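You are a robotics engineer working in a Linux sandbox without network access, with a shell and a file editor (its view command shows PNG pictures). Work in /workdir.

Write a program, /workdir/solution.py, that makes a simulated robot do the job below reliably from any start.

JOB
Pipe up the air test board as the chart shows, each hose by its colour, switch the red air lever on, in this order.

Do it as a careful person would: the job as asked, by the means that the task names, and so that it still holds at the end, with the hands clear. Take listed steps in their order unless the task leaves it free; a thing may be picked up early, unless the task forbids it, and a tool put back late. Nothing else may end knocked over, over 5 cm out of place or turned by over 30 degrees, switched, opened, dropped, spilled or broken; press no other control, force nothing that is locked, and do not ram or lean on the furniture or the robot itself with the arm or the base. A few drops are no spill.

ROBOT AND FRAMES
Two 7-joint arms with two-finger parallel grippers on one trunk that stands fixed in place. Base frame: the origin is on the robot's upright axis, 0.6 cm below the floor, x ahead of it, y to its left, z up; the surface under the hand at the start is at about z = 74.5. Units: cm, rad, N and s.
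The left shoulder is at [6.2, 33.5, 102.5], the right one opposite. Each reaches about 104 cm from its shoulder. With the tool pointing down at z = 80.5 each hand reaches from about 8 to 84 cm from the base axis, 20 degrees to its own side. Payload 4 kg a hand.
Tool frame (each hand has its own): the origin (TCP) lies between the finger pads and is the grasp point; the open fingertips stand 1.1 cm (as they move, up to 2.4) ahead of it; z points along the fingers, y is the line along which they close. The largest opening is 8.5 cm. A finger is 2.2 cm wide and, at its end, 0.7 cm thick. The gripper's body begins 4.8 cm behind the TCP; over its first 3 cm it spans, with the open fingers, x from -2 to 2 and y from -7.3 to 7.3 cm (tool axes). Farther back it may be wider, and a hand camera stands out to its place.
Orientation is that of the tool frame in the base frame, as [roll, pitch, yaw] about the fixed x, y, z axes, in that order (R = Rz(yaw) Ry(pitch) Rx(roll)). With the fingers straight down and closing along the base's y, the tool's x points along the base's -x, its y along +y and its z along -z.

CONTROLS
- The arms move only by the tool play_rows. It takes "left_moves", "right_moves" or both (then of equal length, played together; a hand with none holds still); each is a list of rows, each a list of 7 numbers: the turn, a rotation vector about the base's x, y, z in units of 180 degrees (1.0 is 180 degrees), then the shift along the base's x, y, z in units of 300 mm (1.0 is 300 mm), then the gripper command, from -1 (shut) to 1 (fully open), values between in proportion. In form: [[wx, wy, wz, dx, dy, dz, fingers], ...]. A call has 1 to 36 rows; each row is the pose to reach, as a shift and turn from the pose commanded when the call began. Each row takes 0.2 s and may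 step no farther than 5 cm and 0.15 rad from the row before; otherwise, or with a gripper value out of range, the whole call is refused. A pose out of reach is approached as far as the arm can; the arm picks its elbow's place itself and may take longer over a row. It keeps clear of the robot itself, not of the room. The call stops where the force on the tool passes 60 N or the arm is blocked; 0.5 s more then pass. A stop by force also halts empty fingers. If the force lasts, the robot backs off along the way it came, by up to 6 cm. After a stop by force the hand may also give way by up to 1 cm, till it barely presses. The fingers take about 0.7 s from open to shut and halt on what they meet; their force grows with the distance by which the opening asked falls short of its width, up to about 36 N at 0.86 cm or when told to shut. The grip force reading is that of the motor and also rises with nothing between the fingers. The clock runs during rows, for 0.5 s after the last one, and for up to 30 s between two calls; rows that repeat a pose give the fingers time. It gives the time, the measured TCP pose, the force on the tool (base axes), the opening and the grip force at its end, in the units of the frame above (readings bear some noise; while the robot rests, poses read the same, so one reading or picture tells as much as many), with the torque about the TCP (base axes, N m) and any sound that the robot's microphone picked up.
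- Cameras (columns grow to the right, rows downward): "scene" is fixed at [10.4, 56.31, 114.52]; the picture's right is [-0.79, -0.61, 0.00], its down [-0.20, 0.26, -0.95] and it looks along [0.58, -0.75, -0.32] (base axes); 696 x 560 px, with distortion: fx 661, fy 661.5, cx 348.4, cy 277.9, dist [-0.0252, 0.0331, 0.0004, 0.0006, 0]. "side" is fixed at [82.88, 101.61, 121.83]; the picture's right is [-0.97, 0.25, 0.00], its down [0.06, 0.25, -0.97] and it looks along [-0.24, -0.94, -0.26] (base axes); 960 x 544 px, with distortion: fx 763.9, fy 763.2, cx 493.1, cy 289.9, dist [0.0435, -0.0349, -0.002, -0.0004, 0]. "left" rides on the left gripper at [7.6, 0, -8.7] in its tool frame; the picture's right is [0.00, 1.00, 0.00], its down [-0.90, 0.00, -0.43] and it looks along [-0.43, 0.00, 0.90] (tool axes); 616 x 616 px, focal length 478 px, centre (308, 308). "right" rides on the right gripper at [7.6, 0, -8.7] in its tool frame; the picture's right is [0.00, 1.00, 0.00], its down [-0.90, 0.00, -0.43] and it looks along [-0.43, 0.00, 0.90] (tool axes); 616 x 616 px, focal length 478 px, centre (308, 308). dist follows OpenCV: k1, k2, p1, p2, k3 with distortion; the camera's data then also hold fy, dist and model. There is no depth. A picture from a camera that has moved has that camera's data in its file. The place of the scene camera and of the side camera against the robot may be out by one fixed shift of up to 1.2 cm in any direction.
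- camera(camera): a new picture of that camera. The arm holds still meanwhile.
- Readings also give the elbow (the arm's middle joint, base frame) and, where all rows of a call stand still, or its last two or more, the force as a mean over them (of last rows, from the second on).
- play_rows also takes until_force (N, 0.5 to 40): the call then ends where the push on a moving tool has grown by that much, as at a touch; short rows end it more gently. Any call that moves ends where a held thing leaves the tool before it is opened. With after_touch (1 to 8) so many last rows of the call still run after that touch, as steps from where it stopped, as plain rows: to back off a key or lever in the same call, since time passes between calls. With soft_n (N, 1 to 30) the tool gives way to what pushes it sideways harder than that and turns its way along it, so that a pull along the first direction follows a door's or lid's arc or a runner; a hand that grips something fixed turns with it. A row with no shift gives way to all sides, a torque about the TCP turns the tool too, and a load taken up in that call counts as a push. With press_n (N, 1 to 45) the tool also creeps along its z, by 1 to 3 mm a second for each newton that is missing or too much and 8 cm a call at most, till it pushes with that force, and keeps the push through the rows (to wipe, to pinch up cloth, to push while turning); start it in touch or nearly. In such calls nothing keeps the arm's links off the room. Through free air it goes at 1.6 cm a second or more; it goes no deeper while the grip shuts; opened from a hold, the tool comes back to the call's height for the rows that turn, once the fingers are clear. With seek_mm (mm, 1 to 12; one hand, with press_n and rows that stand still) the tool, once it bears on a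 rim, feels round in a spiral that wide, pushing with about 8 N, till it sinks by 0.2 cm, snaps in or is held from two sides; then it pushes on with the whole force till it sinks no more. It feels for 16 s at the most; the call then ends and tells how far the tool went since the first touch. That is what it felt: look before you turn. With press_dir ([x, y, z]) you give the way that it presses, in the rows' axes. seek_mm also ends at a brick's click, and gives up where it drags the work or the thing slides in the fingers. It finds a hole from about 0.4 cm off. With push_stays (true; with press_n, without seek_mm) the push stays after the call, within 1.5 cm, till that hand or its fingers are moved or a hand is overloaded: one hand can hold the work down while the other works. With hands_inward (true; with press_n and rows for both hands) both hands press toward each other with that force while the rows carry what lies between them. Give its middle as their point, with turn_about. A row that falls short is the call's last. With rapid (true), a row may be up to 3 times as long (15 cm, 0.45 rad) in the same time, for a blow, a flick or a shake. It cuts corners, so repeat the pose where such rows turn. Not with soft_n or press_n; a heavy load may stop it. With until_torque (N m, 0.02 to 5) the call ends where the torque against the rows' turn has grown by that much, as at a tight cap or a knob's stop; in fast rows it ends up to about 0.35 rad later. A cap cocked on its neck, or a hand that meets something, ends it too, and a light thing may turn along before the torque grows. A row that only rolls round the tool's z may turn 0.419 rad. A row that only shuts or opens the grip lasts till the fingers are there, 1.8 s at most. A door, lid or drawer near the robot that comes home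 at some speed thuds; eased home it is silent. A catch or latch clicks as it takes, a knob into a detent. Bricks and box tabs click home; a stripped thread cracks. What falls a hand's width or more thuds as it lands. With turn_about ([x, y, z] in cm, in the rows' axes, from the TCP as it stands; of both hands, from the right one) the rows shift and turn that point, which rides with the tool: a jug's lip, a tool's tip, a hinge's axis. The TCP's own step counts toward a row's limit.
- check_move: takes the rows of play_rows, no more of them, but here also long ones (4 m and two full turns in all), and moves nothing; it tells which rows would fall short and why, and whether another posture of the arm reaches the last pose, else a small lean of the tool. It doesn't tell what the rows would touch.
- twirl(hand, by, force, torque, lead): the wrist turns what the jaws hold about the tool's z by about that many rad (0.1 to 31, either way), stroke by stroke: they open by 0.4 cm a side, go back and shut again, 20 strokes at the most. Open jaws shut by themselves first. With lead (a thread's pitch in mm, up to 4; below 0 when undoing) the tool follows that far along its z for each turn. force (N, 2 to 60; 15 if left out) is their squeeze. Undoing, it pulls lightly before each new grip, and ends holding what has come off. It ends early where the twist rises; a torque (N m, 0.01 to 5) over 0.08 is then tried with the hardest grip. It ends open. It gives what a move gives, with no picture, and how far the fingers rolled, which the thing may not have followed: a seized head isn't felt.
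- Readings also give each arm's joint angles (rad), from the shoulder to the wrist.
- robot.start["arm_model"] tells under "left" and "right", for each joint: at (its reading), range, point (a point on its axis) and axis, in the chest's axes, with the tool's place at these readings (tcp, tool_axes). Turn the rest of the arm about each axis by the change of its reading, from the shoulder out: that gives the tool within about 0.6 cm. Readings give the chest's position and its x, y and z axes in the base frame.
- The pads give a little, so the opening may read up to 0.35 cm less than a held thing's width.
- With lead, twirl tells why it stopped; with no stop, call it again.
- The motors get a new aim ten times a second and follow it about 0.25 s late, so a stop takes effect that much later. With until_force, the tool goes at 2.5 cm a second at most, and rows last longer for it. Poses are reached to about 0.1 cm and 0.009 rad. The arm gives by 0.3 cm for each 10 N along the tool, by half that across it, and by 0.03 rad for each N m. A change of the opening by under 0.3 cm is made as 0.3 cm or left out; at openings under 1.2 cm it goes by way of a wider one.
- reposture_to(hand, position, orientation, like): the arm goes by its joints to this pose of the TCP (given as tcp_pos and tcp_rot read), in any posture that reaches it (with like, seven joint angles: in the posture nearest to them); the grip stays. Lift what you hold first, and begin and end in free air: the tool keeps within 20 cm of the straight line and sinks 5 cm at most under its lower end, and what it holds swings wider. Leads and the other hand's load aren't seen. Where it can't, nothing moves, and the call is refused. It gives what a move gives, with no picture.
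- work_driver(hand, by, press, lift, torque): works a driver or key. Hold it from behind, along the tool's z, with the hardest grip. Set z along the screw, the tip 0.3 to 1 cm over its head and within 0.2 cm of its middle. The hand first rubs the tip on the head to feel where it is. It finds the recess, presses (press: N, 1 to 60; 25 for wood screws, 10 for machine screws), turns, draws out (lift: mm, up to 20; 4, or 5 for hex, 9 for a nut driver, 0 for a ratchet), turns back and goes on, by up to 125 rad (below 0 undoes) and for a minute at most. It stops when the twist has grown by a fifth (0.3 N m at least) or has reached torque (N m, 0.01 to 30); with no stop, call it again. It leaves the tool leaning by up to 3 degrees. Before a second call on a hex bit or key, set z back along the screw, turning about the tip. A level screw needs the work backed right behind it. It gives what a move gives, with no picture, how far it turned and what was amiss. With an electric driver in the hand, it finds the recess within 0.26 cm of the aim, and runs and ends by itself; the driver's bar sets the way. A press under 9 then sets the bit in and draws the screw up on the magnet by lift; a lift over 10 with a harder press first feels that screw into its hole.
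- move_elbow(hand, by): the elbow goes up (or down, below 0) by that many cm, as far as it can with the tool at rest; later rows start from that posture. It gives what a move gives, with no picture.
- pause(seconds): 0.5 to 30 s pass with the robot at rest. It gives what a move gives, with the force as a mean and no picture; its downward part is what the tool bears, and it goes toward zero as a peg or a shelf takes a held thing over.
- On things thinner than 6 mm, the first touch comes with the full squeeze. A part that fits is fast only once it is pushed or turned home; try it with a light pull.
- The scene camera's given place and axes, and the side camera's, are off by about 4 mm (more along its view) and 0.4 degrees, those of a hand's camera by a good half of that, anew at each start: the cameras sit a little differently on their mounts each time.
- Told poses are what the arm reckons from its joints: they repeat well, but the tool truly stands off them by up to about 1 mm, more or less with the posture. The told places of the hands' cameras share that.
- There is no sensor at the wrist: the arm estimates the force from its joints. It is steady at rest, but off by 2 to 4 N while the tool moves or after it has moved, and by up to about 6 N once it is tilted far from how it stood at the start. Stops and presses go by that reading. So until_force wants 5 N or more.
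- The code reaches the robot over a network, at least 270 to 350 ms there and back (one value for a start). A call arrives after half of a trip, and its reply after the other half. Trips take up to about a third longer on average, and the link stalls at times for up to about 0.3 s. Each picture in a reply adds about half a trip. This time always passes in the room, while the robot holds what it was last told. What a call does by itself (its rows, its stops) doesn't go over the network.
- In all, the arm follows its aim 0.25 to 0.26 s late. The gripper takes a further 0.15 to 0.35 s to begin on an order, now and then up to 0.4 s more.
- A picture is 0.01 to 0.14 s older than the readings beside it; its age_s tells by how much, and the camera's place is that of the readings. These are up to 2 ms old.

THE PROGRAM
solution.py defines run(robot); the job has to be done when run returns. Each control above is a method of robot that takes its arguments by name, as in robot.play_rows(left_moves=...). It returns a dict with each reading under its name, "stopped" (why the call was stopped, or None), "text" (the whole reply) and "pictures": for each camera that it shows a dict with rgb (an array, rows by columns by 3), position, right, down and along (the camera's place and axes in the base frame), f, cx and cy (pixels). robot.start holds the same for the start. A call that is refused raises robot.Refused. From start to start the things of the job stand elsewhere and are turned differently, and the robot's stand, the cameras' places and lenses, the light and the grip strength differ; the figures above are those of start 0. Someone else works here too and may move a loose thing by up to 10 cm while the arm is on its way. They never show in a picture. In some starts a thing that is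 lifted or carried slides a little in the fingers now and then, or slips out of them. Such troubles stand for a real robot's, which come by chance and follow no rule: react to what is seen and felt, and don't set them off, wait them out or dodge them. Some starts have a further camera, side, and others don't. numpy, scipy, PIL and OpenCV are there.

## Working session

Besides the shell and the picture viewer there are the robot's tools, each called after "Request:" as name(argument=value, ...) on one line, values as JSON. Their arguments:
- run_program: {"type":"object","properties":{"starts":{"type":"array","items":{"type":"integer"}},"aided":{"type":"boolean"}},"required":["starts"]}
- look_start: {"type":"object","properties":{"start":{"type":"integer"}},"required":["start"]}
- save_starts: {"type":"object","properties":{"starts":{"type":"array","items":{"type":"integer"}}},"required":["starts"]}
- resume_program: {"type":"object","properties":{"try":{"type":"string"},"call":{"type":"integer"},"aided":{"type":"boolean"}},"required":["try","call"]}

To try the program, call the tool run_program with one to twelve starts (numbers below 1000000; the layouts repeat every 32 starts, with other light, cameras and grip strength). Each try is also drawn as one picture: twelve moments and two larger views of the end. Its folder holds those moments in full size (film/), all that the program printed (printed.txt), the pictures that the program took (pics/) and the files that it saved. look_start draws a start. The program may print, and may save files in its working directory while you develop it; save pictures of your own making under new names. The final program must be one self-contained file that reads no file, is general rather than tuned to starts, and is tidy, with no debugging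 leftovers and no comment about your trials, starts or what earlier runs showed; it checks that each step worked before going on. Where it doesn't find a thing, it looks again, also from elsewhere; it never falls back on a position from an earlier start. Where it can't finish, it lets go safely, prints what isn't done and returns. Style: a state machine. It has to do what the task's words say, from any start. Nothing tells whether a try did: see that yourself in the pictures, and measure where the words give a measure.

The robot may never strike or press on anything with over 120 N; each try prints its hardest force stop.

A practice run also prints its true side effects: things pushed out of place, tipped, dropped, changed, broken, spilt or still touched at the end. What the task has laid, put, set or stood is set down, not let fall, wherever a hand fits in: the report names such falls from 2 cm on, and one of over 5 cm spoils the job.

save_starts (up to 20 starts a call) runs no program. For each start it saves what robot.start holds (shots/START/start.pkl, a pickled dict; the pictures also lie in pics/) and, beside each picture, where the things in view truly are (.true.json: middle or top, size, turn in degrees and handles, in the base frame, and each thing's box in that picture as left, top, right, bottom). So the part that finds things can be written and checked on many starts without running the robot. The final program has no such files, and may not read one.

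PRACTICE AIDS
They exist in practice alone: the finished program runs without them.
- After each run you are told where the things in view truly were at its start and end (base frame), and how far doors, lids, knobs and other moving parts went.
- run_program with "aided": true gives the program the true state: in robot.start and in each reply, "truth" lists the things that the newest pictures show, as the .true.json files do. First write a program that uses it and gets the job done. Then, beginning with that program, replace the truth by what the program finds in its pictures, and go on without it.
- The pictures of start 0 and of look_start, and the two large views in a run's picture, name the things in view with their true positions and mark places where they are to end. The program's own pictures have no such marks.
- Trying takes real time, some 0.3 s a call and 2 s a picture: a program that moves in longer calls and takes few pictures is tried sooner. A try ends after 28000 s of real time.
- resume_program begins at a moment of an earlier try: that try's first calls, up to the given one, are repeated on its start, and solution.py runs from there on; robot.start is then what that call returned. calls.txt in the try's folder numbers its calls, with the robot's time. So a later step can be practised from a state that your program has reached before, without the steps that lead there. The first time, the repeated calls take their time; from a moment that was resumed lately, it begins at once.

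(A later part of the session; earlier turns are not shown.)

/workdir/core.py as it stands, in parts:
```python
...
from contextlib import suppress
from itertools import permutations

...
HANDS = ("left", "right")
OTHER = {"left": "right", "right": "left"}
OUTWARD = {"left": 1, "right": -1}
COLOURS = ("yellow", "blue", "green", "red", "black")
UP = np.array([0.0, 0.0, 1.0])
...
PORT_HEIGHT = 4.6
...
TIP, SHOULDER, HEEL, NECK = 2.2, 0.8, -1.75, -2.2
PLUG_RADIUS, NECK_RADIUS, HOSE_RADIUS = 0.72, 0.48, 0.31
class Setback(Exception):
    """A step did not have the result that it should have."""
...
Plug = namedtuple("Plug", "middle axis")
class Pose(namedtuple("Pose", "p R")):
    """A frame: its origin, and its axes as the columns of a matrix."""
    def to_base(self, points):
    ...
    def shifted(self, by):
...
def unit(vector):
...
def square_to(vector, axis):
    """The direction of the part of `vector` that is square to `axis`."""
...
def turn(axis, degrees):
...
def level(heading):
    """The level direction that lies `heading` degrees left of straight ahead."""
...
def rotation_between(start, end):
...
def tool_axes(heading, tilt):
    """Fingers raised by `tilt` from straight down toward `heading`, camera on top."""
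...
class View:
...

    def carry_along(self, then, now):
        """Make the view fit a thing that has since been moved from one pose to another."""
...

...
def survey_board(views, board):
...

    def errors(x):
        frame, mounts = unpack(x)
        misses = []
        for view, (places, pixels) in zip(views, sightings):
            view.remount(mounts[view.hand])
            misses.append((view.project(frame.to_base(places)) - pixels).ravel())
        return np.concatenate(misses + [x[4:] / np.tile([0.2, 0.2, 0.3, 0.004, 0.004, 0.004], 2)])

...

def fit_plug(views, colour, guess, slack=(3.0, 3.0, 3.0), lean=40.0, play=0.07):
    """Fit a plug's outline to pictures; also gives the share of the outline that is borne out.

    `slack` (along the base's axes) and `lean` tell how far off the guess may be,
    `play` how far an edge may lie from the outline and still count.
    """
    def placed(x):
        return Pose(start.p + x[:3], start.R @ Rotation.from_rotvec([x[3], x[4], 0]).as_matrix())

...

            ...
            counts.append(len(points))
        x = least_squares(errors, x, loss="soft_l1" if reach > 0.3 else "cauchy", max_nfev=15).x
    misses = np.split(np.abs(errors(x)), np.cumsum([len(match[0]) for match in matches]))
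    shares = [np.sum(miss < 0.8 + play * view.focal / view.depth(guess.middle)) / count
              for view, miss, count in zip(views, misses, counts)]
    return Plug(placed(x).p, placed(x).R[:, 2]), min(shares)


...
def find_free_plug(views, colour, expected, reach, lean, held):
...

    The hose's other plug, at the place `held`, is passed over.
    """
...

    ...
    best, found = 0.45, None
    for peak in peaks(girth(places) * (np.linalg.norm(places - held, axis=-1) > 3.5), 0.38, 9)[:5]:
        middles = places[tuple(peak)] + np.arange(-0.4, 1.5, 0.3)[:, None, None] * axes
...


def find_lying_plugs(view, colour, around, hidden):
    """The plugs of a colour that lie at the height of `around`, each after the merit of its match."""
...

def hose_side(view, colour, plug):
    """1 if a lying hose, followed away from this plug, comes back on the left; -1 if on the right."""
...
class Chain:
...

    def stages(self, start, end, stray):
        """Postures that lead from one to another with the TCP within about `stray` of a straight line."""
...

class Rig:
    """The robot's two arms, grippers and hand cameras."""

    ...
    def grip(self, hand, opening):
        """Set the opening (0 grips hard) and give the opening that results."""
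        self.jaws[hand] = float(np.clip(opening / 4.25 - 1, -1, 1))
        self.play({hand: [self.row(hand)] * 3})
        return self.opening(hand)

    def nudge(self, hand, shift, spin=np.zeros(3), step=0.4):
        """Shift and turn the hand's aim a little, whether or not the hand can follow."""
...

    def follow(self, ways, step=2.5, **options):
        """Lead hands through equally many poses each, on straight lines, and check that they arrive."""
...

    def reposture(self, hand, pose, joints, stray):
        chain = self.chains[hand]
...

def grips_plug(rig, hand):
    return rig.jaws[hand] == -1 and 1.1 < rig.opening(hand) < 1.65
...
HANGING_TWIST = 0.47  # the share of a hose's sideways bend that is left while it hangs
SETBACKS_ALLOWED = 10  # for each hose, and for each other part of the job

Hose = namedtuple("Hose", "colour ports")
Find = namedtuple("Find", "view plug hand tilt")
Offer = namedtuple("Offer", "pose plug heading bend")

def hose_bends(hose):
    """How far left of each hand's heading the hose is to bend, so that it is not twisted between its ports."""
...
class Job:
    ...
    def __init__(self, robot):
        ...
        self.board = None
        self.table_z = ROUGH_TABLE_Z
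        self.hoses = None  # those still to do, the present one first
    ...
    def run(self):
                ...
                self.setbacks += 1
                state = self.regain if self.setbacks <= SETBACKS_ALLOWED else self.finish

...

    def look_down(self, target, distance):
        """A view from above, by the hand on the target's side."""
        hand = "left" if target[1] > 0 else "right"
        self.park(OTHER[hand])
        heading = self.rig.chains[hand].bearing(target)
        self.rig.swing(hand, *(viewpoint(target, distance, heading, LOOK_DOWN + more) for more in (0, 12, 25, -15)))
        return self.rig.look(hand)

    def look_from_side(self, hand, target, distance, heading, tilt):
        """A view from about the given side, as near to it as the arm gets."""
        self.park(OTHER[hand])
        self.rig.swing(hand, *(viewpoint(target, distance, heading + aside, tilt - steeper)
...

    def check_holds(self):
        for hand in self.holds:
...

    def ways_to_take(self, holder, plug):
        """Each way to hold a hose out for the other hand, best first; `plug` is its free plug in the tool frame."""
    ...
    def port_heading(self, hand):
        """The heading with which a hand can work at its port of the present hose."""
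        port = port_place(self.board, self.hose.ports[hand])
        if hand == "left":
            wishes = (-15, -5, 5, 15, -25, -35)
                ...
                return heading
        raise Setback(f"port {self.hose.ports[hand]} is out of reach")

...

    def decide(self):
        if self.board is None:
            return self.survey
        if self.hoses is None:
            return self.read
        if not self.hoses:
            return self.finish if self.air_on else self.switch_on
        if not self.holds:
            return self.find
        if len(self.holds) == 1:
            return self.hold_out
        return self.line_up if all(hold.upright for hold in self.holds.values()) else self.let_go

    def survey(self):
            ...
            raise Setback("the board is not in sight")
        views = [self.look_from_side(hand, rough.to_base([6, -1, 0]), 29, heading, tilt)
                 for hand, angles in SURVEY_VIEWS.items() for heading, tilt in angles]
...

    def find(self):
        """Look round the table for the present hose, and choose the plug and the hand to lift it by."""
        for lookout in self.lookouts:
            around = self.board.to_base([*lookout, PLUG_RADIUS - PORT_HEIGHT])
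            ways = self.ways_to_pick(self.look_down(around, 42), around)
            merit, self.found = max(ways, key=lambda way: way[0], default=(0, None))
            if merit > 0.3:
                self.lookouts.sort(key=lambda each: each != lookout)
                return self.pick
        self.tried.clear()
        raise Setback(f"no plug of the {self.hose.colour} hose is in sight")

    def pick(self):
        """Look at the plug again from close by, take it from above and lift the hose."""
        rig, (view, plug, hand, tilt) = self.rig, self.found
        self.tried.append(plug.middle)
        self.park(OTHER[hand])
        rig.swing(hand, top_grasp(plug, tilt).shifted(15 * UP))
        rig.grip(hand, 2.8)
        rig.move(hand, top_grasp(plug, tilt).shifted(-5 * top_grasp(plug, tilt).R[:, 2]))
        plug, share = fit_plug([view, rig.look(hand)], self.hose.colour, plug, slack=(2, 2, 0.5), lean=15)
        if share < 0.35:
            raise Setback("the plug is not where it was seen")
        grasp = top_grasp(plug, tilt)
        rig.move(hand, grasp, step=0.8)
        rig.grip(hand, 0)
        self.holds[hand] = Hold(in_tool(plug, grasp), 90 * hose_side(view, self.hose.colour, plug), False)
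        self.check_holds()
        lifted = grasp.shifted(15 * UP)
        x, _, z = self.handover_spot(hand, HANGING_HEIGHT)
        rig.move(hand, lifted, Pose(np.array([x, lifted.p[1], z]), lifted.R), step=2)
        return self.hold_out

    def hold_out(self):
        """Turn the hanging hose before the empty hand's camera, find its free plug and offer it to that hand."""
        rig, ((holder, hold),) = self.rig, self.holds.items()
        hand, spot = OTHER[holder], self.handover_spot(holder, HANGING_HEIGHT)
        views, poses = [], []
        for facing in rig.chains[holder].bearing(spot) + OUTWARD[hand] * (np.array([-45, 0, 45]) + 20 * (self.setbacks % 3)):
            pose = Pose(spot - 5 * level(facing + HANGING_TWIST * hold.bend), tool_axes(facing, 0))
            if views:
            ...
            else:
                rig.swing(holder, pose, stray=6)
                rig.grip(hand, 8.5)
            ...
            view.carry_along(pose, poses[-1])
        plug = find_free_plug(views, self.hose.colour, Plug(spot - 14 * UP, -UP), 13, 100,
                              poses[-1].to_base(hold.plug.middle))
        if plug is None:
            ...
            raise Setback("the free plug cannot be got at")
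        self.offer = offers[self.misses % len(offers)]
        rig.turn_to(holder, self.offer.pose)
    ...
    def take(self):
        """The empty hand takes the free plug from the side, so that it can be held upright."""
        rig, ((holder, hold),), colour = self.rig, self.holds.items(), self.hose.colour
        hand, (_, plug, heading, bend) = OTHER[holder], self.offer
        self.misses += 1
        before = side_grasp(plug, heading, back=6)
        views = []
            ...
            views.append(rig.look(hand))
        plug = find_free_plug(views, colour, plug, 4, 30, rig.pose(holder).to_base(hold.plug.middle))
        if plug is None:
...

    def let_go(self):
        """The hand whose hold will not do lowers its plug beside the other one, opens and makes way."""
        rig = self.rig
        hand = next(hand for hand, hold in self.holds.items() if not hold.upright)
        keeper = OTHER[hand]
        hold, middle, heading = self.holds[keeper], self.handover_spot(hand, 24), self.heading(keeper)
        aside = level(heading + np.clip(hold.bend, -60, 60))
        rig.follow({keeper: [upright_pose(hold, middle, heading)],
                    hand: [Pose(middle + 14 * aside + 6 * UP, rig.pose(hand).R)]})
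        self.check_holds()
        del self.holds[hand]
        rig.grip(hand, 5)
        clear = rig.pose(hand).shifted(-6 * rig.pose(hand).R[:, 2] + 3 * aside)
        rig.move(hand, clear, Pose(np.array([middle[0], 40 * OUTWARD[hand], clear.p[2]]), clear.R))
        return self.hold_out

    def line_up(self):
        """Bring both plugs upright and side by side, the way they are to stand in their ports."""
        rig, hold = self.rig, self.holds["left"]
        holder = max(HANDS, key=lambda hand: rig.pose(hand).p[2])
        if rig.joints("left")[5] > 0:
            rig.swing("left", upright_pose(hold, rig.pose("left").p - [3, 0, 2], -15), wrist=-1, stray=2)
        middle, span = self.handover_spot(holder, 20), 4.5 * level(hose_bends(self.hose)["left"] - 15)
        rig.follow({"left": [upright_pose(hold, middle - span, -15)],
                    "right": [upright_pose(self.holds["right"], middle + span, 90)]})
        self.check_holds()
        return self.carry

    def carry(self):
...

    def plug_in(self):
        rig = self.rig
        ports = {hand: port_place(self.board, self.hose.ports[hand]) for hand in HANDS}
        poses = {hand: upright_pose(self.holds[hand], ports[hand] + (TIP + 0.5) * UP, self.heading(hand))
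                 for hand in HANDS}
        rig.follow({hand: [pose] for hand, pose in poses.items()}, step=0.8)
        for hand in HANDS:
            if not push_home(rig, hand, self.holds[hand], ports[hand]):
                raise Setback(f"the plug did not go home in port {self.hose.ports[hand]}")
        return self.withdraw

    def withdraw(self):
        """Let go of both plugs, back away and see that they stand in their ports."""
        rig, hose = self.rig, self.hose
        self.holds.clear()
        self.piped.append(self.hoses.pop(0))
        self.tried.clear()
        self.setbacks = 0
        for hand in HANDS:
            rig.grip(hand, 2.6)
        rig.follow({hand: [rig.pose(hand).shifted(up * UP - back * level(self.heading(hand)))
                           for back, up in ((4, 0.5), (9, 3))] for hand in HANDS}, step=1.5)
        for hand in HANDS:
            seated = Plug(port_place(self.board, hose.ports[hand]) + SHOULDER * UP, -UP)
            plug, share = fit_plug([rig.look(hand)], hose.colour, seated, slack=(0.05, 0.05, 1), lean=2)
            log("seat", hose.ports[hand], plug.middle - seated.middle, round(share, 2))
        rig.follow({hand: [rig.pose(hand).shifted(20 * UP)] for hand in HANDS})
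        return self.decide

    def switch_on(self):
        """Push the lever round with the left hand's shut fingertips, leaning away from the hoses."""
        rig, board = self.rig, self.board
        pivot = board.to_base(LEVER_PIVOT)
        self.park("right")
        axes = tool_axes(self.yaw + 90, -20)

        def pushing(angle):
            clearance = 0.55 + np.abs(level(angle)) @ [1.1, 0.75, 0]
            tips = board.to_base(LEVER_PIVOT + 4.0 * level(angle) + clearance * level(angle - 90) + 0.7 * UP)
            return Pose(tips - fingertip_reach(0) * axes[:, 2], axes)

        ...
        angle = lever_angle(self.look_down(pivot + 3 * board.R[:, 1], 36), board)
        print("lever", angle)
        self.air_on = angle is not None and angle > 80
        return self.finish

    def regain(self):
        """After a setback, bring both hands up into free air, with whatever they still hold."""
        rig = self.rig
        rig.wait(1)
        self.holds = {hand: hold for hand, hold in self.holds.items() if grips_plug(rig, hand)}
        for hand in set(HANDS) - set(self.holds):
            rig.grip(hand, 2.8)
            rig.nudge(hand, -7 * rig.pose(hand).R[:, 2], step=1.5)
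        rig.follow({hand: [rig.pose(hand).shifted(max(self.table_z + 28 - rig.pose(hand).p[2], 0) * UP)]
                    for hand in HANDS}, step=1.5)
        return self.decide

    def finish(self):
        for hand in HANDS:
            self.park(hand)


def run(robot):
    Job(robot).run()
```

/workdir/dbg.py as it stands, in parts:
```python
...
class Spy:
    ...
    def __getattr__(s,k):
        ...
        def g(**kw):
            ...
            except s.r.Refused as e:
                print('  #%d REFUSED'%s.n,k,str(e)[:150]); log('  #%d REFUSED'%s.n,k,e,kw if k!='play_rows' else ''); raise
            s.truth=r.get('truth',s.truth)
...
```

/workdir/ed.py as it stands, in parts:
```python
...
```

View /workdir/v/a.png

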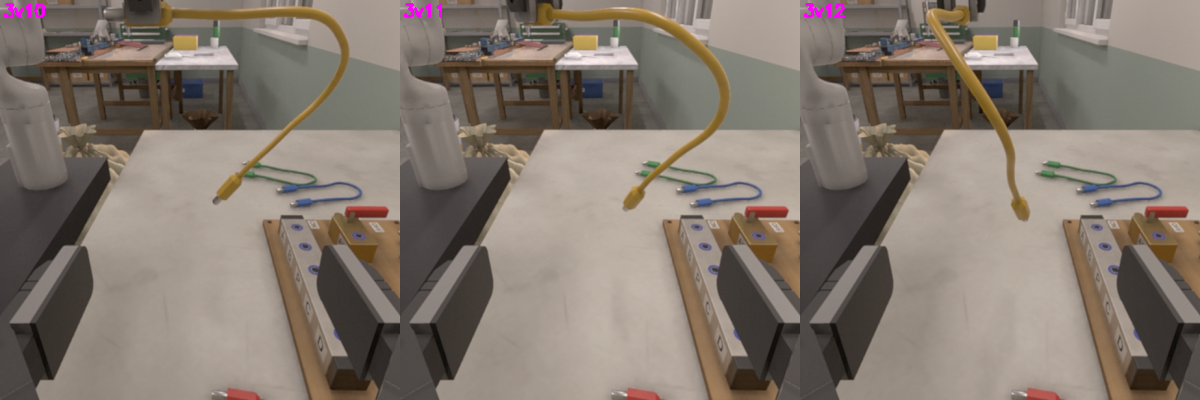

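```bash
cd /workdir && cp -r src src_v1 && python3 - <<'E'
from ed import sub
# ---- fit: priors stay quadratic
sub('d','''    def errors(x):
        frame = placed(x)
        misses = [np.sum((view.project(frame.to_base(points)) - edges) * normals, axis=1)
                  for view, (points, normals, edges) in zip(views, matches)]
        return np.concatenate(misses + [2 * x[:3] / slack, 2 * x[3:] / np.radians(lean)])
''','''    def misses(x):
        return [np.sum((view.project(placed(x).to_base(points)) - edges) * normals, axis=1)
                for view, (points, normals, edges) in zip(views, matches)]

    def errors(x):
        return np.r_[np.arcsinh(np.concatenate(misses(x))), 2 * x[:3] / slack, 2 * x[3:] / np.radians(lean)]
''')
sub('d','''        x = least_squares(errors, x, loss="soft_l1" if reach > 0.3 else "cauchy", max_nfev=15).x
    misses = np.split(np.abs(errors(x)), np.cumsum([len(match[0]) for match in matches]))
    shares = [np.sum(miss < 0.8 + play * view.focal / view.depth(guess.middle)) / count
              for view, miss, count in zip(views, misses, counts)]''','''        x = least_squares(errors, x, max_nfev=15).x
    shares = [np.sum(np.abs(miss) < 0.8 + 0.07 * view.focal / view.depth(guess.middle)) / count
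              for view, miss, count in zip(views, misses(x), counts)]''')
sub('d',', lean=40.0, play=0.07):',', lean=40.0):')
sub('d''','''may be,
    `play` how far an edge may lie from the outline and still count.
''','''may be.
''')
sub('d','''    The hose's other plug, at the place `held`, is passed over.''','''    Anything close to the place `held`, where the other hand has the hose, is passed over.''')
sub('d','axis=-1) > 3.5)','axis=-1) > 5.5)')
s=open('src/d_plug.py').read()
i=s.index('def find_lying_plugs'); j=s.index('def hose_side')
s=s[:i]+'''def match_shape(view, like, around, radii, parts, shifts):
    """Lay a level shape, made of weighted parts, over the places where a colour is about so thick.

    Gives the score, the place and the direction of each match.
    """
    sheet = level_sheet(around, 0.8 * view.depth(around), 0.1)
    radius = cv2.GaussianBlur(thickness(view.at(like, sheet.points)), (0, 0), 0.5) * sheet.step
    turns = Rotation.from_euler("z", np.arange(0, 360, 8), degrees=True).as_matrix()
    shifts = grid(shifts, (0,), (0,))
    for peak in [peak for peak in peaks(radius, radii[0], 15) if radius[tuple(peak)] < radii[1]][:25]:
        place = sheet.points[tuple(peak)]
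        score = sum(weight * view.at(like, place + np.einsum("tij,spj->tspi", turns, shifts[:, None] + part)).mean(-1)
                    for part, weight in parts)
        way, shift = np.unravel_index(np.argmax(score), score.shape)
        yield score[way, shift], Plug(place + turns[way] @ shifts[shift], turns[way][:, 0])


def find_lying_plugs(view, colour, around, hidden=0):
    """The plugs of a colour that lie at the height of `around`, each after the merit of its match (2 at best)."""
    body = grid(np.arange(-1.6, 0.61, 0.2), (-0.5, -0.25, 0, 0.25, 0.5), (0,))
    hose = grid((-2.5, -2.8, -3.1), (-0.1, 0.1), (0,))
    flanks = np.vstack([grid(np.arange(-1.6, 0.7, 0.3), (-1.0, 1.0), (0,)), grid((-2.5, -2.9), (-0.7, 0.7), (0,))])
    ahead = grid((1.15, 1.5, 2.0, 2.6), (-0.55, 0, 0.55), (0,))
    parts = ((body, 0.7), (hose, 0.3), (flanks, -0.5), (ahead, -0.5))
    like = view.colour(colour) * (1 - hidden)
    for score, guess in match_shape(view, like, around, (0.48, 1.6), parts, np.arange(-0.3, 1.4, 0.2)):
        if score > 0.6:
            plug, share = fit_plug([view], colour, guess, slack=(1, 1, 0.05), lean=8)
            if share + score > 1.5:
                yield share + score, Plug(plug.middle, square_to(plug.axis, UP))


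def find_hose_stretches(view, colour, around, hidden=0):
    """Straight stretches of a lying hose, each after the merit of its match (1 at best)."""
    along = np.arange(-2, 2.1, 0.25)
    parts = ((grid(along, (-0.1, 0.1), (0,)), 1), (grid(along, (-0.7, 0.7), (0,)), -2))
    matches = match_shape(view, view.colour(colour) * (1 - hidden), around, (0.22, 0.5), parts, (0,))
    return [(score, stretch) for score, stretch in matches if score > 0.7]


def clutter_beside(view, things, plug):
    """From 0 to 1, how much of a mask lies where the fingers would come down beside a lying plug."""
    places = grid((-0.3,), (-2.3, -1.9, -1.5, -1.1, 1.1, 1.5, 1.9, 2.3), np.arange(-1.8, 0.9, 0.3))
    return view.at(things, plug_frame(plug, UP).to_base(places)).mean()


'''+s[j:].rstrip()+'''


def seat_gaps(views, colour, port):
    """How far a plug stands proud of its port, by each view that shows it there."""
    seated = Plug(port + SHOULDER * UP, -UP)
    fits = [fit_plug([view], colour, seated, slack=(0.1, 0.1, 1), lean=2) for view in views]
    return [plug.middle[2] - seated.middle[2] for plug, share in fits if share > 0.5]


'''
open('src/d_plug.py','w').write(s)

# ---- arms
s=open('src/e_arms.py').read()
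i=s.index('    def stages('); j=s.index('\nclass Rig')
s=s[:i]+s[j:]
i=s.index('    def reposture(')
s=s[:i]+'''    def swing(self, hand, *choices, wrist=1):
        """Go through free air, by the joints, to the first of some poses that the arm can take."""
        for pose in choices:
            joints = self.chains[hand].posture(pose, wrist)
            if joints is None:
                continue
            with suppress(self.robot.Refused):
                self.reading = self.robot.reposture_to(
                    hand=hand, position=pose.p.tolist(), like=joints.tolist(),
                    orientation=Rotation.from_matrix(pose.R).as_euler("xyz").tolist())
            if self.is_at(hand, pose):
                return
        raise Setback(f"a pose is out of the {hand} hand's reach")

    def bend_wrist_down(self, hand):
        """Turn a hand about its TCP, through the stretched wrist, till the wrist is bent to the side 1."""
        chain = self.chains[hand]
        for _ in range(10):
            bend, outward = self.joints(hand)[5], self.pose(hand).p - chain.shoulder
            if bend > 0.3:
                return
            hinge = chain.forward(self.joints(hand))[1][3:, 5]
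            room = max(chain.hand_length + 22 - np.linalg.norm(outward), 0)
            self.nudge(hand, room * unit(outward), max(0.14, -0.42 * bend) * hinge, step=2)


'''
s=s.replace('''        self.jaws[hand] = float(np.clip(opening / 4.25 - 1, -1, 1))
        self.play({hand: [self.row(hand)] * 3})
        return self.opening(hand)''','''        command = float(np.clip(opening / 4.25 - 1, -1, 1))
        if command != self.jaws[hand] or abs(self.opening(hand) - opening) > 0.5:
            self.jaws[hand] = command
            self.play({hand: [self.row(hand)] * 3})''').replace("Set the opening (0 grips hard) and give the opening that results.","Set the opening; 0 grips hard.")
i=s.index('    def nudge('); j=s.index('    def follow(')
s=s[:i]+'''    def nudge(self, hand, shift, spin=np.zeros(3), step=0.4, **options):
        """Shift and turn the hand's aim, whether or not the hand can follow."""
        count = int(np.clip(np.ceil(max(np.linalg.norm(shift) / step, np.linalg.norm(spin) / 0.145)), 1, 36))
        parts = np.arange(1, count + 1) / count
        return self.play({hand: [self.row(hand, part * spin, part * shift) for part in parts]}, **options)

'''+s[j:]
open('src/e_arms.py','w').write(s)

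# ---- grips
s=open('src/f_grips.py').read()
i=s.index('def grips_plug')
s=s[:i]+'''def grips_hose(rig, hand):
    """Whether the fingers are shut on any part of a hose."""
    return rig.jaws[hand] == -1 and rig.opening(hand) > 0.15


def grips_plug(rig, hand):
    return rig.jaws[hand] == -1 and 1.1 < rig.opening(hand) < 1.65


def rock(rig, hand, pivot):
    """Rock the hand to all sides about a point; tells why that was stopped, if it was."""
    spins = [0.05 * level(heading) for heading in range(0, 361, 45)] + [np.zeros(3)]
    return rig.play({hand: [rig.row(hand, spin) for spin in spins]}, turn_about=(pivot - rig.pose(hand).p).tolist())


def push_home(rig, hand, hold, port):
    """Push a held plug down into the port under it; tells whether it snapped home.

    The arm yields under the push, so its aim is led on to keep the plug straight and
    free of side force, and is brought back afterwards. A plug that binds is rocked.
    """
    def snapped():
        return "snap" in str(rig.reading.get("heard"))

    start = aim = rig.pose(hand)
    rest, step = rig.force(hand), 1.0
    for _ in range(24):
        shift = 0.035 * (rig.force(hand) - rest) * [1, 1, 0] - step * UP
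        spin = 0.7 * rotation_between(rig.pose(hand).R, start.R)
        stopped = rig.nudge(hand, shift, spin, step=0.2)
        depth = (port - rig.pose(hand).to_base(hold.plug.middle + TIP * hold.plug.axis))[2]
        push = (rig.force(hand) - rest)[2]
        if push > 24 and not (stopped or snapped()):
            stopped = rock(rig, hand, port)
        aim = rig.pose(hand) if stopped else Pose(aim.p + shift, Rotation.from_rotvec(spin).as_matrix() @ aim.R)
        if snapped() or stopped or push > (52 if depth > 0.35 else 18) or depth > 2.4:
            break
        step = 0.4
    home = snapped()
    rig.nudge(hand, rig.pose(hand).p - 0.1 * UP - aim.p, rotation_between(aim.R, rig.pose(hand).R))
    return home


'''
open('src/f_grips.py','w').write(s)
E
python3 - <<'E'
from ed import sub
s=open('/workdir/src/g_job.py').read()
def cut(a,b,new):
    global s
    i=s.index(a); j=s.index(b,i+1); s=s[:i]+new+s[j:]
s=s.replace('''Find = namedtuple("Find", "view plug hand tilt")''','''Find = namedtuple("Find", "merit view part is_plug hand tilt")''')
s=s.replace('''SETBACKS_ALLOWED =''','''# Where a plug is tried, ahead and left of where its port should be.
PROBES = ((0, 0), (0.35, 0), (-0.35, 0), (0, 0.3), (0, -0.3))
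SETBACKS_ALLOWED =''')
cut('                state = self.regain if','\n\n','                state = self.regain if self.setbacks < SETBACKS_ALLOWED + 4 else self.finish')
cut('    def look_down(','    def look_from_side','''    def look_down(self, target, distance):
        """A view from above, by the hand on the target's side; after a setback, from another angle."""
        hand = "left" if target[1] > -5 else "right"
        self.park(OTHER[hand])
        self.rig.grip(hand, 8.5)
        heading = self.rig.chains[hand].bearing(target) + (0, 25, -25)[self.setbacks % 3]
        aim = target - 0.12 * distance * level(heading)
        self.rig.swing(hand, *(viewpoint(aim, distance, heading, LOOK_DOWN + more) for more in (0, 12, -15, 25, -30)))
        return self.rig.look(hand)

''')
cut('    def check_holds(','    def ways_to_take','''    def look_round(self, board):
        return [self.look_from_side(hand, board.to_base([6, -1, 0]), 29 + 9 * bool(self.piped), heading, tilt)
                for hand, angles in SURVEY_VIEWS.items() for heading, tilt in angles]

    def check_holds(self):
        for hand, hold in self.holds.items():
            if not (grips_plug if hold.upright else grips_hose)(self.rig, hand):
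                raise Setback(f"the {hand} hand has lost its hold")

    def ways_to_pick(self, around, distance):
        """Look down on a place, and give each way to pick the present hose that shows there."""
        view, colour = self.look_down(around, distance), self.hose.colour
        hidden = view.cover(fixtures(self.board), 3)
        things = np.max([hidden] + [view.colour(each) for each in COLOURS], axis=0)
        for finder in (find_lying_plugs, find_hose_stretches):
            parts = [(merit + 0.1 * hose_side(view, colour, part) - 5 * clutter_beside(view, things, part)
                      - 0.5 * sum(np.linalg.norm((part.middle - place)[:2]) < 2 for place in self.tried), part)
                     for merit, part in finder(view, colour, around, hidden)]
            for merit, part in sorted(parts, key=lambda entry: -entry[0])[:3]:
                hands = HANDS if part.middle[1] > -12 else HANDS[::-1]
                for tilt, hand in product((0, 15, -15, 30, -30, 45), hands):
                    if all(self.rig.reaches(hand, top_grasp(part, tilt).shifted(height * UP)) for height in (15, 0)):
                        yield Find(merit - 0.005 * abs(tilt), view, part, finder is find_lying_plugs, hand, tilt)
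                        break

    def seen_again(self, close):
        """The plug or stretch of hose that is to be picked, as a closer view shows it."""
        (_, view, part, is_plug, _, _), colour = self.found, self.hose.colour
        if is_plug:
            sight = view.eye.p - part.middle
            fits = [fit_plug([view, close], colour, Plug(part.middle + height * sight / sight[2], part.axis),
                             slack=(2, 2, 0.5), lean=15) for height in (0, 1.2, 2.4)]
        else:
            fits = [(Plug(stretch.middle - 0.25 * UP, stretch.axis * np.sign(stretch.axis @ part.axis)),
                     merit - 0.2 * np.linalg.norm(stretch.middle - part.middle))
                    for merit, stretch in find_hose_stretches(close, colour, part.middle)]
        part, share = max(fits, key=lambda fit: fit[1], default=(None, 0))
        if share < 0.4:
            raise Setback("the hose is not where it was seen")
        return part

''')
cut('        port = port_place(self.board, self.hose.ports[hand])\n        if hand == "left"','        raise Setback(f"port','''        port, wrist = port_place(self.board, self.hose.ports[hand]), np.sign(self.rig.joints(hand)[5])
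        if hand == "left":
            wishes = (-15, -5, 5, 15, 25, -25, -35)
        else:
            wishes = range(95 if hose_bends(self.hose)["left"] > 0 else 75, 40, -10)
        for heading in self.yaw + np.array(wishes):
            grasp = side_grasp(Plug(port, -UP), heading)
            if all(self.rig.reaches(hand, grasp.shifted(shift), wrist)
                   for shift in (1.5 * level(self.yaw), 5 * UP - 9 * level(heading))):
                return heading
''')
s=s.replace('''    def decide(self):
        if self.board is None:''','''    def decide(self):
        if self.setbacks >= SETBACKS_ALLOWED:
            return (self.finish, self.lay_down, self.let_go)[len(self.holds)]
        if self.board is None:''')
s=s.replace('''            return self.finish if self.air_on else self.switch_on''','''            return self.inspect''')
s=s.replace('''        if len(self.holds) == 1:
            return self.hold_out
''','''        if len(self.holds) == 1:
            return self.hold_out if self.misses < 3 else self.lay_down
''')
cut('        views = [self.look_from_side(hand, rough','        self.table_z =','''        self.board, self.rig.mounts = survey_board(self.look_round(rough), rough)
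''')
cut('    def find(self)','    def hold_out','''    def find(self):
        """Look round the table for the present hose, and choose where and with which hand to lift it."""
        ways = []
        for lookout in self.lookouts:
            here = list(self.ways_to_pick(self.board.to_base([*lookout, PLUG_RADIUS - PORT_HEIGHT]), 42))
            if here and best_of(here).merit < 1.5:
                here = list(self.ways_to_pick(best_of(here).part.middle, 36))
            ways += here
            if here and best_of(here).merit >= 1.5:
                self.lookouts.sort(key=lambda each: each != lookout)
                break
        if not ways:
            raise Setback(f"the {self.hose.colour} hose is not in sight")
        self.found = best_of(ways)
        return self.pick

    def pick(self):
        """Look at the hose again from close by, take it from above and lift it clear of the table."""
        rig, (_, view, part, _, hand, tilt) = self.rig, self.found
        self.tried.append(part.middle)
        self.misses = 0
        grasp = top_grasp(part, tilt)
        self.park(OTHER[hand])
        rig.swing(hand, *(grasp.shifted(height * UP) for height in (26, 20, 15)))
        height = (rig.pose(hand).p - grasp.p)[2]
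        rig.grip(hand, 2.8)
        rig.move(hand, grasp.shifted(-5 * grasp.R[:, 2]))
        part = self.seen_again(rig.look(hand))
        grasp = top_grasp(part, tilt)
        rig.move(hand, grasp.shifted(-3 * grasp.R[:, 2]))
        if rig.nudge(hand, 3 * grasp.R[:, 2], until_force=12):
            rig.nudge(hand, -0.15 * grasp.R[:, 2])
        rig.grip(hand, 0)
        self.holds[hand] = Hold(in_tool(part, grasp), 90 * hose_side(view, self.hose.colour, part), False)
        self.check_holds()
        lifted, (x, y, z) = grasp.shifted(height * UP), self.handover_spot(hand, HANGING_HEIGHT)
        y = max(y, lifted.p[1], key=lambda each: each * OUTWARD[hand])
        rig.move(hand, lifted, Pose(np.array([x, y, z]), lifted.R), step=2)
        return self.hold_out

''')
s=s.replace('''        views, poses = [], []
        for facing in rig.chains[holder].bearing(spot) + OUTWARD[hand] * (np.array([-45, 0, 45]) + 20 * (self.setbacks % 3)):
''','''        turns = OUTWARD[hand] * (np.array([-45, 0, 45]) + 25 * self.misses)
        self.misses += 1
        rig.bend_wrist_down(holder)
        views, poses = [], []
        for facing in rig.chains[holder].bearing(spot) + turns:
''').replace('rig.swing(holder, pose, stray=6)','rig.swing(holder, pose)')
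s=s.replace('''13, 100,
                              poses[-1].to_base(hold.plug.middle))''','13, 100, poses[-1].p)')
s=s.replace('offers[self.misses % len(offers)]','offers[(self.misses - 1) % len(offers)]')
s=s.replace('''        rig, ((holder, hold),), colour = self.rig, self.holds.items(), self.hose.colour
        hand, (_, plug, heading, bend) = OTHER[holder], self.offer
        self.misses += 1
''','''        rig, (holder,) = self.rig, self.holds
        hand, (_, plug, heading, bend) = OTHER[holder], self.offer
''').replace('find_free_plug(views, colour, plug, 4, 30, rig.pose(holder).to_base(hold.plug.middle))','find_free_plug(views, self.hose.colour, plug, 4, 30, rig.pose(holder).p)')
cut('    def let_go(','    def carry','''    def let_go(self):
        """The hand whose hold will not do lowers its end beside the other one, opens and makes way."""
        rig = self.rig
        hand, keeper = sorted(HANDS, key=lambda each: self.holds[each].upright)
        hold, heading = self.holds[keeper], self.heading(keeper)
        aside = level(heading + np.clip(hold.bend, -60, 60))
        if rig.pose(hand).p[2] > rig.pose(keeper).p[2] + (6 if grips_plug(rig, hand) else 13):
            middle = self.handover_spot(hand, 24)
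            rig.follow({keeper: [upright_pose(hold, middle, heading)],
                        hand: [Pose(middle + 14 * aside + 6 * UP, rig.pose(hand).R)]})
        self.check_holds()
        del self.holds[hand]
        rig.grip(hand, 5)
        rig.nudge(hand, -6 * rig.pose(hand).R[:, 2] + 3 * aside, step=2)
        rig.nudge(hand, 20 * level(90 * OUTWARD[hand]), step=2.5)
        self.park(hand)
        return self.decide

    def line_up(self):
        """Bring both plugs upright and side by side, the way they are to stand in their ports."""
        holder = max(HANDS, key=lambda hand: self.rig.pose(hand).p[2])
        middle, span = self.handover_spot("right", 20), 4.5 * level(hose_bends(self.hose)["left"] - 15)
        self.rig.follow({"left": [upright_pose(self.holds["left"], middle - span, -15)],
                         "right": [upright_pose(self.holds["right"], middle + span, 90)]})
        self.check_holds()
        return self.carry

'''.replace('''        holder = max(HANDS, key=lambda hand: self.rig.pose(hand).p[2])
''',''))
cut('    def plug_in(','    def switch_on','''    def plug_in(self):
        """Push one plug home and then the other; one that meets its port's rim is tried a little to each side."""
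        rig = self.rig
        ports = {hand: port_place(self.board, self.hose.ports[hand]) for hand in HANDS}
        poses = {hand: upright_pose(self.holds[hand], ports[hand] + (TIP + 0.5) * UP, self.heading(hand))
                 for hand in HANDS}
        rig.follow({hand: [pose] for hand, pose in poses.items()}, step=0.8)
        for hand, pose in poses.items():
            for probe in PROBES:
                if any(probe):
                    beside = pose.shifted(turn(UP, self.heading(hand)) @ [*probe, 0.3])
                    rig.move(hand, rig.pose(hand).shifted(1.5 * UP), beside, step=0.5)
                self.check_holds()
                if push_home(rig, hand, self.holds[hand], ports[hand]):
                    break
            else:
                self.holds[hand] = self.holds[hand]._replace(upright=False)
                raise Setback(f"the plug did not go home in port {self.hose.ports[hand]}")
        self.piped.append(self.hoses.pop(0))
        self.holds.clear()
        self.tried.clear()
        self.setbacks = 0
        return self.withdraw

    def withdraw(self):
        """Let go of both plugs and back away from the hoses."""
        rig = self.rig
        for hand in HANDS:
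            rig.grip(hand, 2.6)
        rig.follow({hand: [rig.pose(hand).shifted(up * UP - back * level(self.heading(hand)))
                           for back, up in ((4, 0.5), (9, 3), (9, 23))] for hand in HANDS}, step=1.5)
        return self.decide

    def inspect(self):
        """See from all round that every plug stands in its port, before any air is let in."""
        views = self.look_round(self.board)
        for hose in self.piped:
            gaps = {hand: seat_gaps(views, hose.colour, port_place(self.board, port))
                    for hand, port in hose.ports.items()}
            log("seat", hose.colour, {h: np.round(g, 2) for h, g in gaps.items()})
        return self.switch_on

''')
s=s.replace('''        print("lever", angle)
        self.air_on = angle is not None and angle > 80
''','''        log("lever", angle)
        if angle is None or angle < 80:
            raise Setback("the lever is not on")
        self.air_on = True
''')
cut('    def regain(','\n\ndef run','''    def regain(self):
        """After a setback, bring both hands up into free air, with whatever they still hold."""
        rig = self.rig
        rig.wait(1)
        self.holds = {hand: hold._replace(upright=hold.upright and grips_plug(rig, hand))
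                      for hand, hold in self.holds.items() if grips_hose(rig, hand)}
        height = self.table_z + 30
        for hand in HANDS:
            if hand not in self.holds and rig.pose(hand).p[2] < height:
                rig.grip(hand, 2.8)
                rig.nudge(hand, -7 * rig.pose(hand).R[:, 2], step=1.5)
        rises = {hand: max(height - rig.pose(hand).p[2], 0) for hand in HANDS}
        rises.update(dict.fromkeys(self.holds, min((rises[hand] for hand in self.holds), default=0)))
        rig.play({hand: [rig.row(hand, shift=rise * (row / 16) ** 2 * UP) for row in range(1, 17)]
                  for hand, rise in rises.items()})
        return self.decide

    def lay_down(self):
        """Lay the hose that one hand holds on the table, in front of the board and to that hand's side."""
        rig, (hand,) = self.rig, self.holds
        outward = level(90 * OUTWARD[hand])
        above = Pose(self.handover_spot(hand, 26), tool_axes(-90 * OUTWARD[hand], 0))
        self.park(OTHER[hand])
        rig.bend_wrist_down(hand)
        rig.swing(hand, above)
        rig.move(hand, above.shifted(12 * outward - 20 * UP), step=1.5)
        rig.nudge(hand, -3 * UP, until_force=12)
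        self.holds.clear()
        rig.grip(hand, 4)
        rig.nudge(hand, 26 * UP, step=2)
        return self.decide

    def finish(self):
        """Leave both hands open and clear of the work, and say what is not done."""
        for hand in HANDS:
            with suppress(Setback, self.rig.robot.Refused):
                self.rig.grip(hand, 8.5)
                self.park(hand)
        for colour in COLOURS:
            if all(hose.colour != colour for hose in self.piped):
                print(f"Not done: the {colour} hose is not piped up.")
        print("All hoses are piped up and the air is on." if self.air_on else "Not done: the air is not on.")
''')
s=s.replace('''def hose_bends(''','''def best_of(ways):
    return max(ways, key=lambda way: way.merit)


def hose_bends(''')
open('/workdir/src/g_job.py','w').write(s)
sub('a','import permutations','import permutations, product')
E
cd /workdir; sed -i 's/^MAXSB=3.*/MAXSB=6/' e5.py; sed -i "s/print('  #%d REFUSED'%s.n,k,str(e)\[:150\]); //" dbg.py; sh build.sh e5.py; cp core.py /tmp/c.py; cat > t1.py <<'E'
from lib_dev import *
import core,time,re
from core import *
for s in starts(10):
    B=board_of((10,s)); n=nviews((10,s)); out=[]
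    for i in range(n-3,n):
        v=view((10,s),i); hid=v.cover(fixtures(B),3); a=v.eye.p+v.eye.R[:,2]*(B.p[2]-3.88-v.eye.p[2])/v.eye.R[2,2]
        for c in COLOURS:
            T=[np.array(t['centre']) for t in truth(s) if t['name']==c+' hose plug']; H=[np.array(t['centre']) for t in truth(s) if t['name']==c+' hose'][0]
            P=[(m,min(np.linalg.norm(p.middle-t) for t in T)) for m,p in find_lying_plugs(v,c,a,hid)]
            S=[(m,np.linalg.norm(p.middle-H)) for m,p in find_hose_stretches(v,c,a,hid)]
            if P or S: out.append(c[:3]+' '+' '.join('%.1f%s'%(m,'!'*int(e>.8)) for m,e in P)+' s%d'%sum(e<11 for m,e in S)+''.join(' F%.1f'%m for m,e in S if e>11))
    print(s,' | '.join(out))
E
python3 t1.py
```

```text
1 yel 1.9 1.9 s2 | blu 1.9 1.9 s5 | gre 1.6 s0 | yel 1.9 1.8 s13 | blu 1.7 1.9 1.9 s8 | gre 1.8 1.8 1.9 s10 | red 1.9 1.9 s3 | bla 1.9 1.9 s8 F0.7
2 yel 1.9 1.9 s3 | blu 1.9 1.8 s7 | gre 1.9 s3 | yel 1.8 s3 | blu 1.9 1.9 s7 | gre 1.9 1.9 s9 | red 1.9 1.9 s1 | bla 1.6 1.8 1.8 s5
3 yel 1.9 1.9 s3 | blu 1.8 1.9 s11 | gre 1.9 1.9 s11 | yel  s1 | blu 1.9 1.9 1.9 s12 | gre 1.9 1.9 1.9 s12 | red 1.9 1.9 1.9 s12 | bla 1.9 1.9 s7
4 yel 1.9 1.9 s4 | blu 1.8 1.8 s4 | gre 1.8 1.8 s2 | blu 1.9 1.9 s9 | gre 1.9 1.9 s11 | red 1.9 1.9 1.9 s12 | bla 1.6 1.8 s9
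5 yel 1.7 1.8 1.8 1.8 s3 | blu 1.9 1.9 1.9 s12 | gre 1.8 s9 | yel 1.9 1.8 1.7 s8 | blu 1.9 1.9 s9 | gre 1.9 1.9 s9 | bla  s0 F0.7 | red 1.9 1.9 s10 | bla 1.9 1.9 s8
8 yel 1.9 1.8 s5 | blu 1.9 1.9 s5 | gre 1.9 1.9 1.9 s8 | yel  s4 | blu 1.9 1.9 s7 | gre 1.9 1.9 s11 | red 1.9 1.9 1.9 s12 | bla 1.6 1.9 s9
11 yel 1.9 1.8 s5 | blu 1.9 1.9 s8 | gre 1.9 1.9 1.9 s8 | yel  s4 | blu 1.8 1.8 s8 | gre 1.9 1.9 s11 | red 1.9 1.9 s1 | bla 1.9 1.9 s9
19 yel 1.8 1.8 1.8 1.5! s0 | blu 1.9 1.9 s9 | gre 1.8 1.9 s4 | yel  s1 | blu 1.9 1.9 1.9 s9 | gre 1.9 1.8 s9 | bla  s0 F1.0 F1.0 | red 1.9 1.9 s8 | bla 1.9 1.9 1.9 s9 F0.8 F0.8 F0.8
22 yel 1.8 1.8 1.8 s2 | blu 1.9 1.9 s11 | gre  s6 | yel 1.9 1.9 s3 | blu 1.9 1.9 1.9 s11 | gre 1.9 1.9 1.9 s12 | red 1.9 1.9 s11 | bla 1.9 1.9 s10
25 yel 1.7 1.8 s7 | blu 1.9 1.9 s10 | gre 1.8 s8 | yel 1.9 1.8 s4 | blu 1.9 1.9 1.9 s7 | gre 1.9 1.9 s10 | red 1.9 1.9 s13 | bla 1.8 1.8 s15
27 yel 1.9 1.9 s7 | blu 1.9 1.9 1.9 s9 | gre 1.9 1.9 s13 | yel 1.5 s7 | blu 1.9 1.9 s7 | gre 1.9 s9 | red 1.9 1.9 s0 | bla 1.8 s8
31 yel 1.9 1.9 1.9 s4 | blu 1.9 1.8 s10 | gre 1.9 1.9 1.9 s11 | yel 1.9 s2 | blu 1.8 1.9 s14 | gre 1.9 s8 | red 1.9 1.9 s7 | bla 1.9 1.9 s8 F0.9 F0.9 F0.9 F0.9
```

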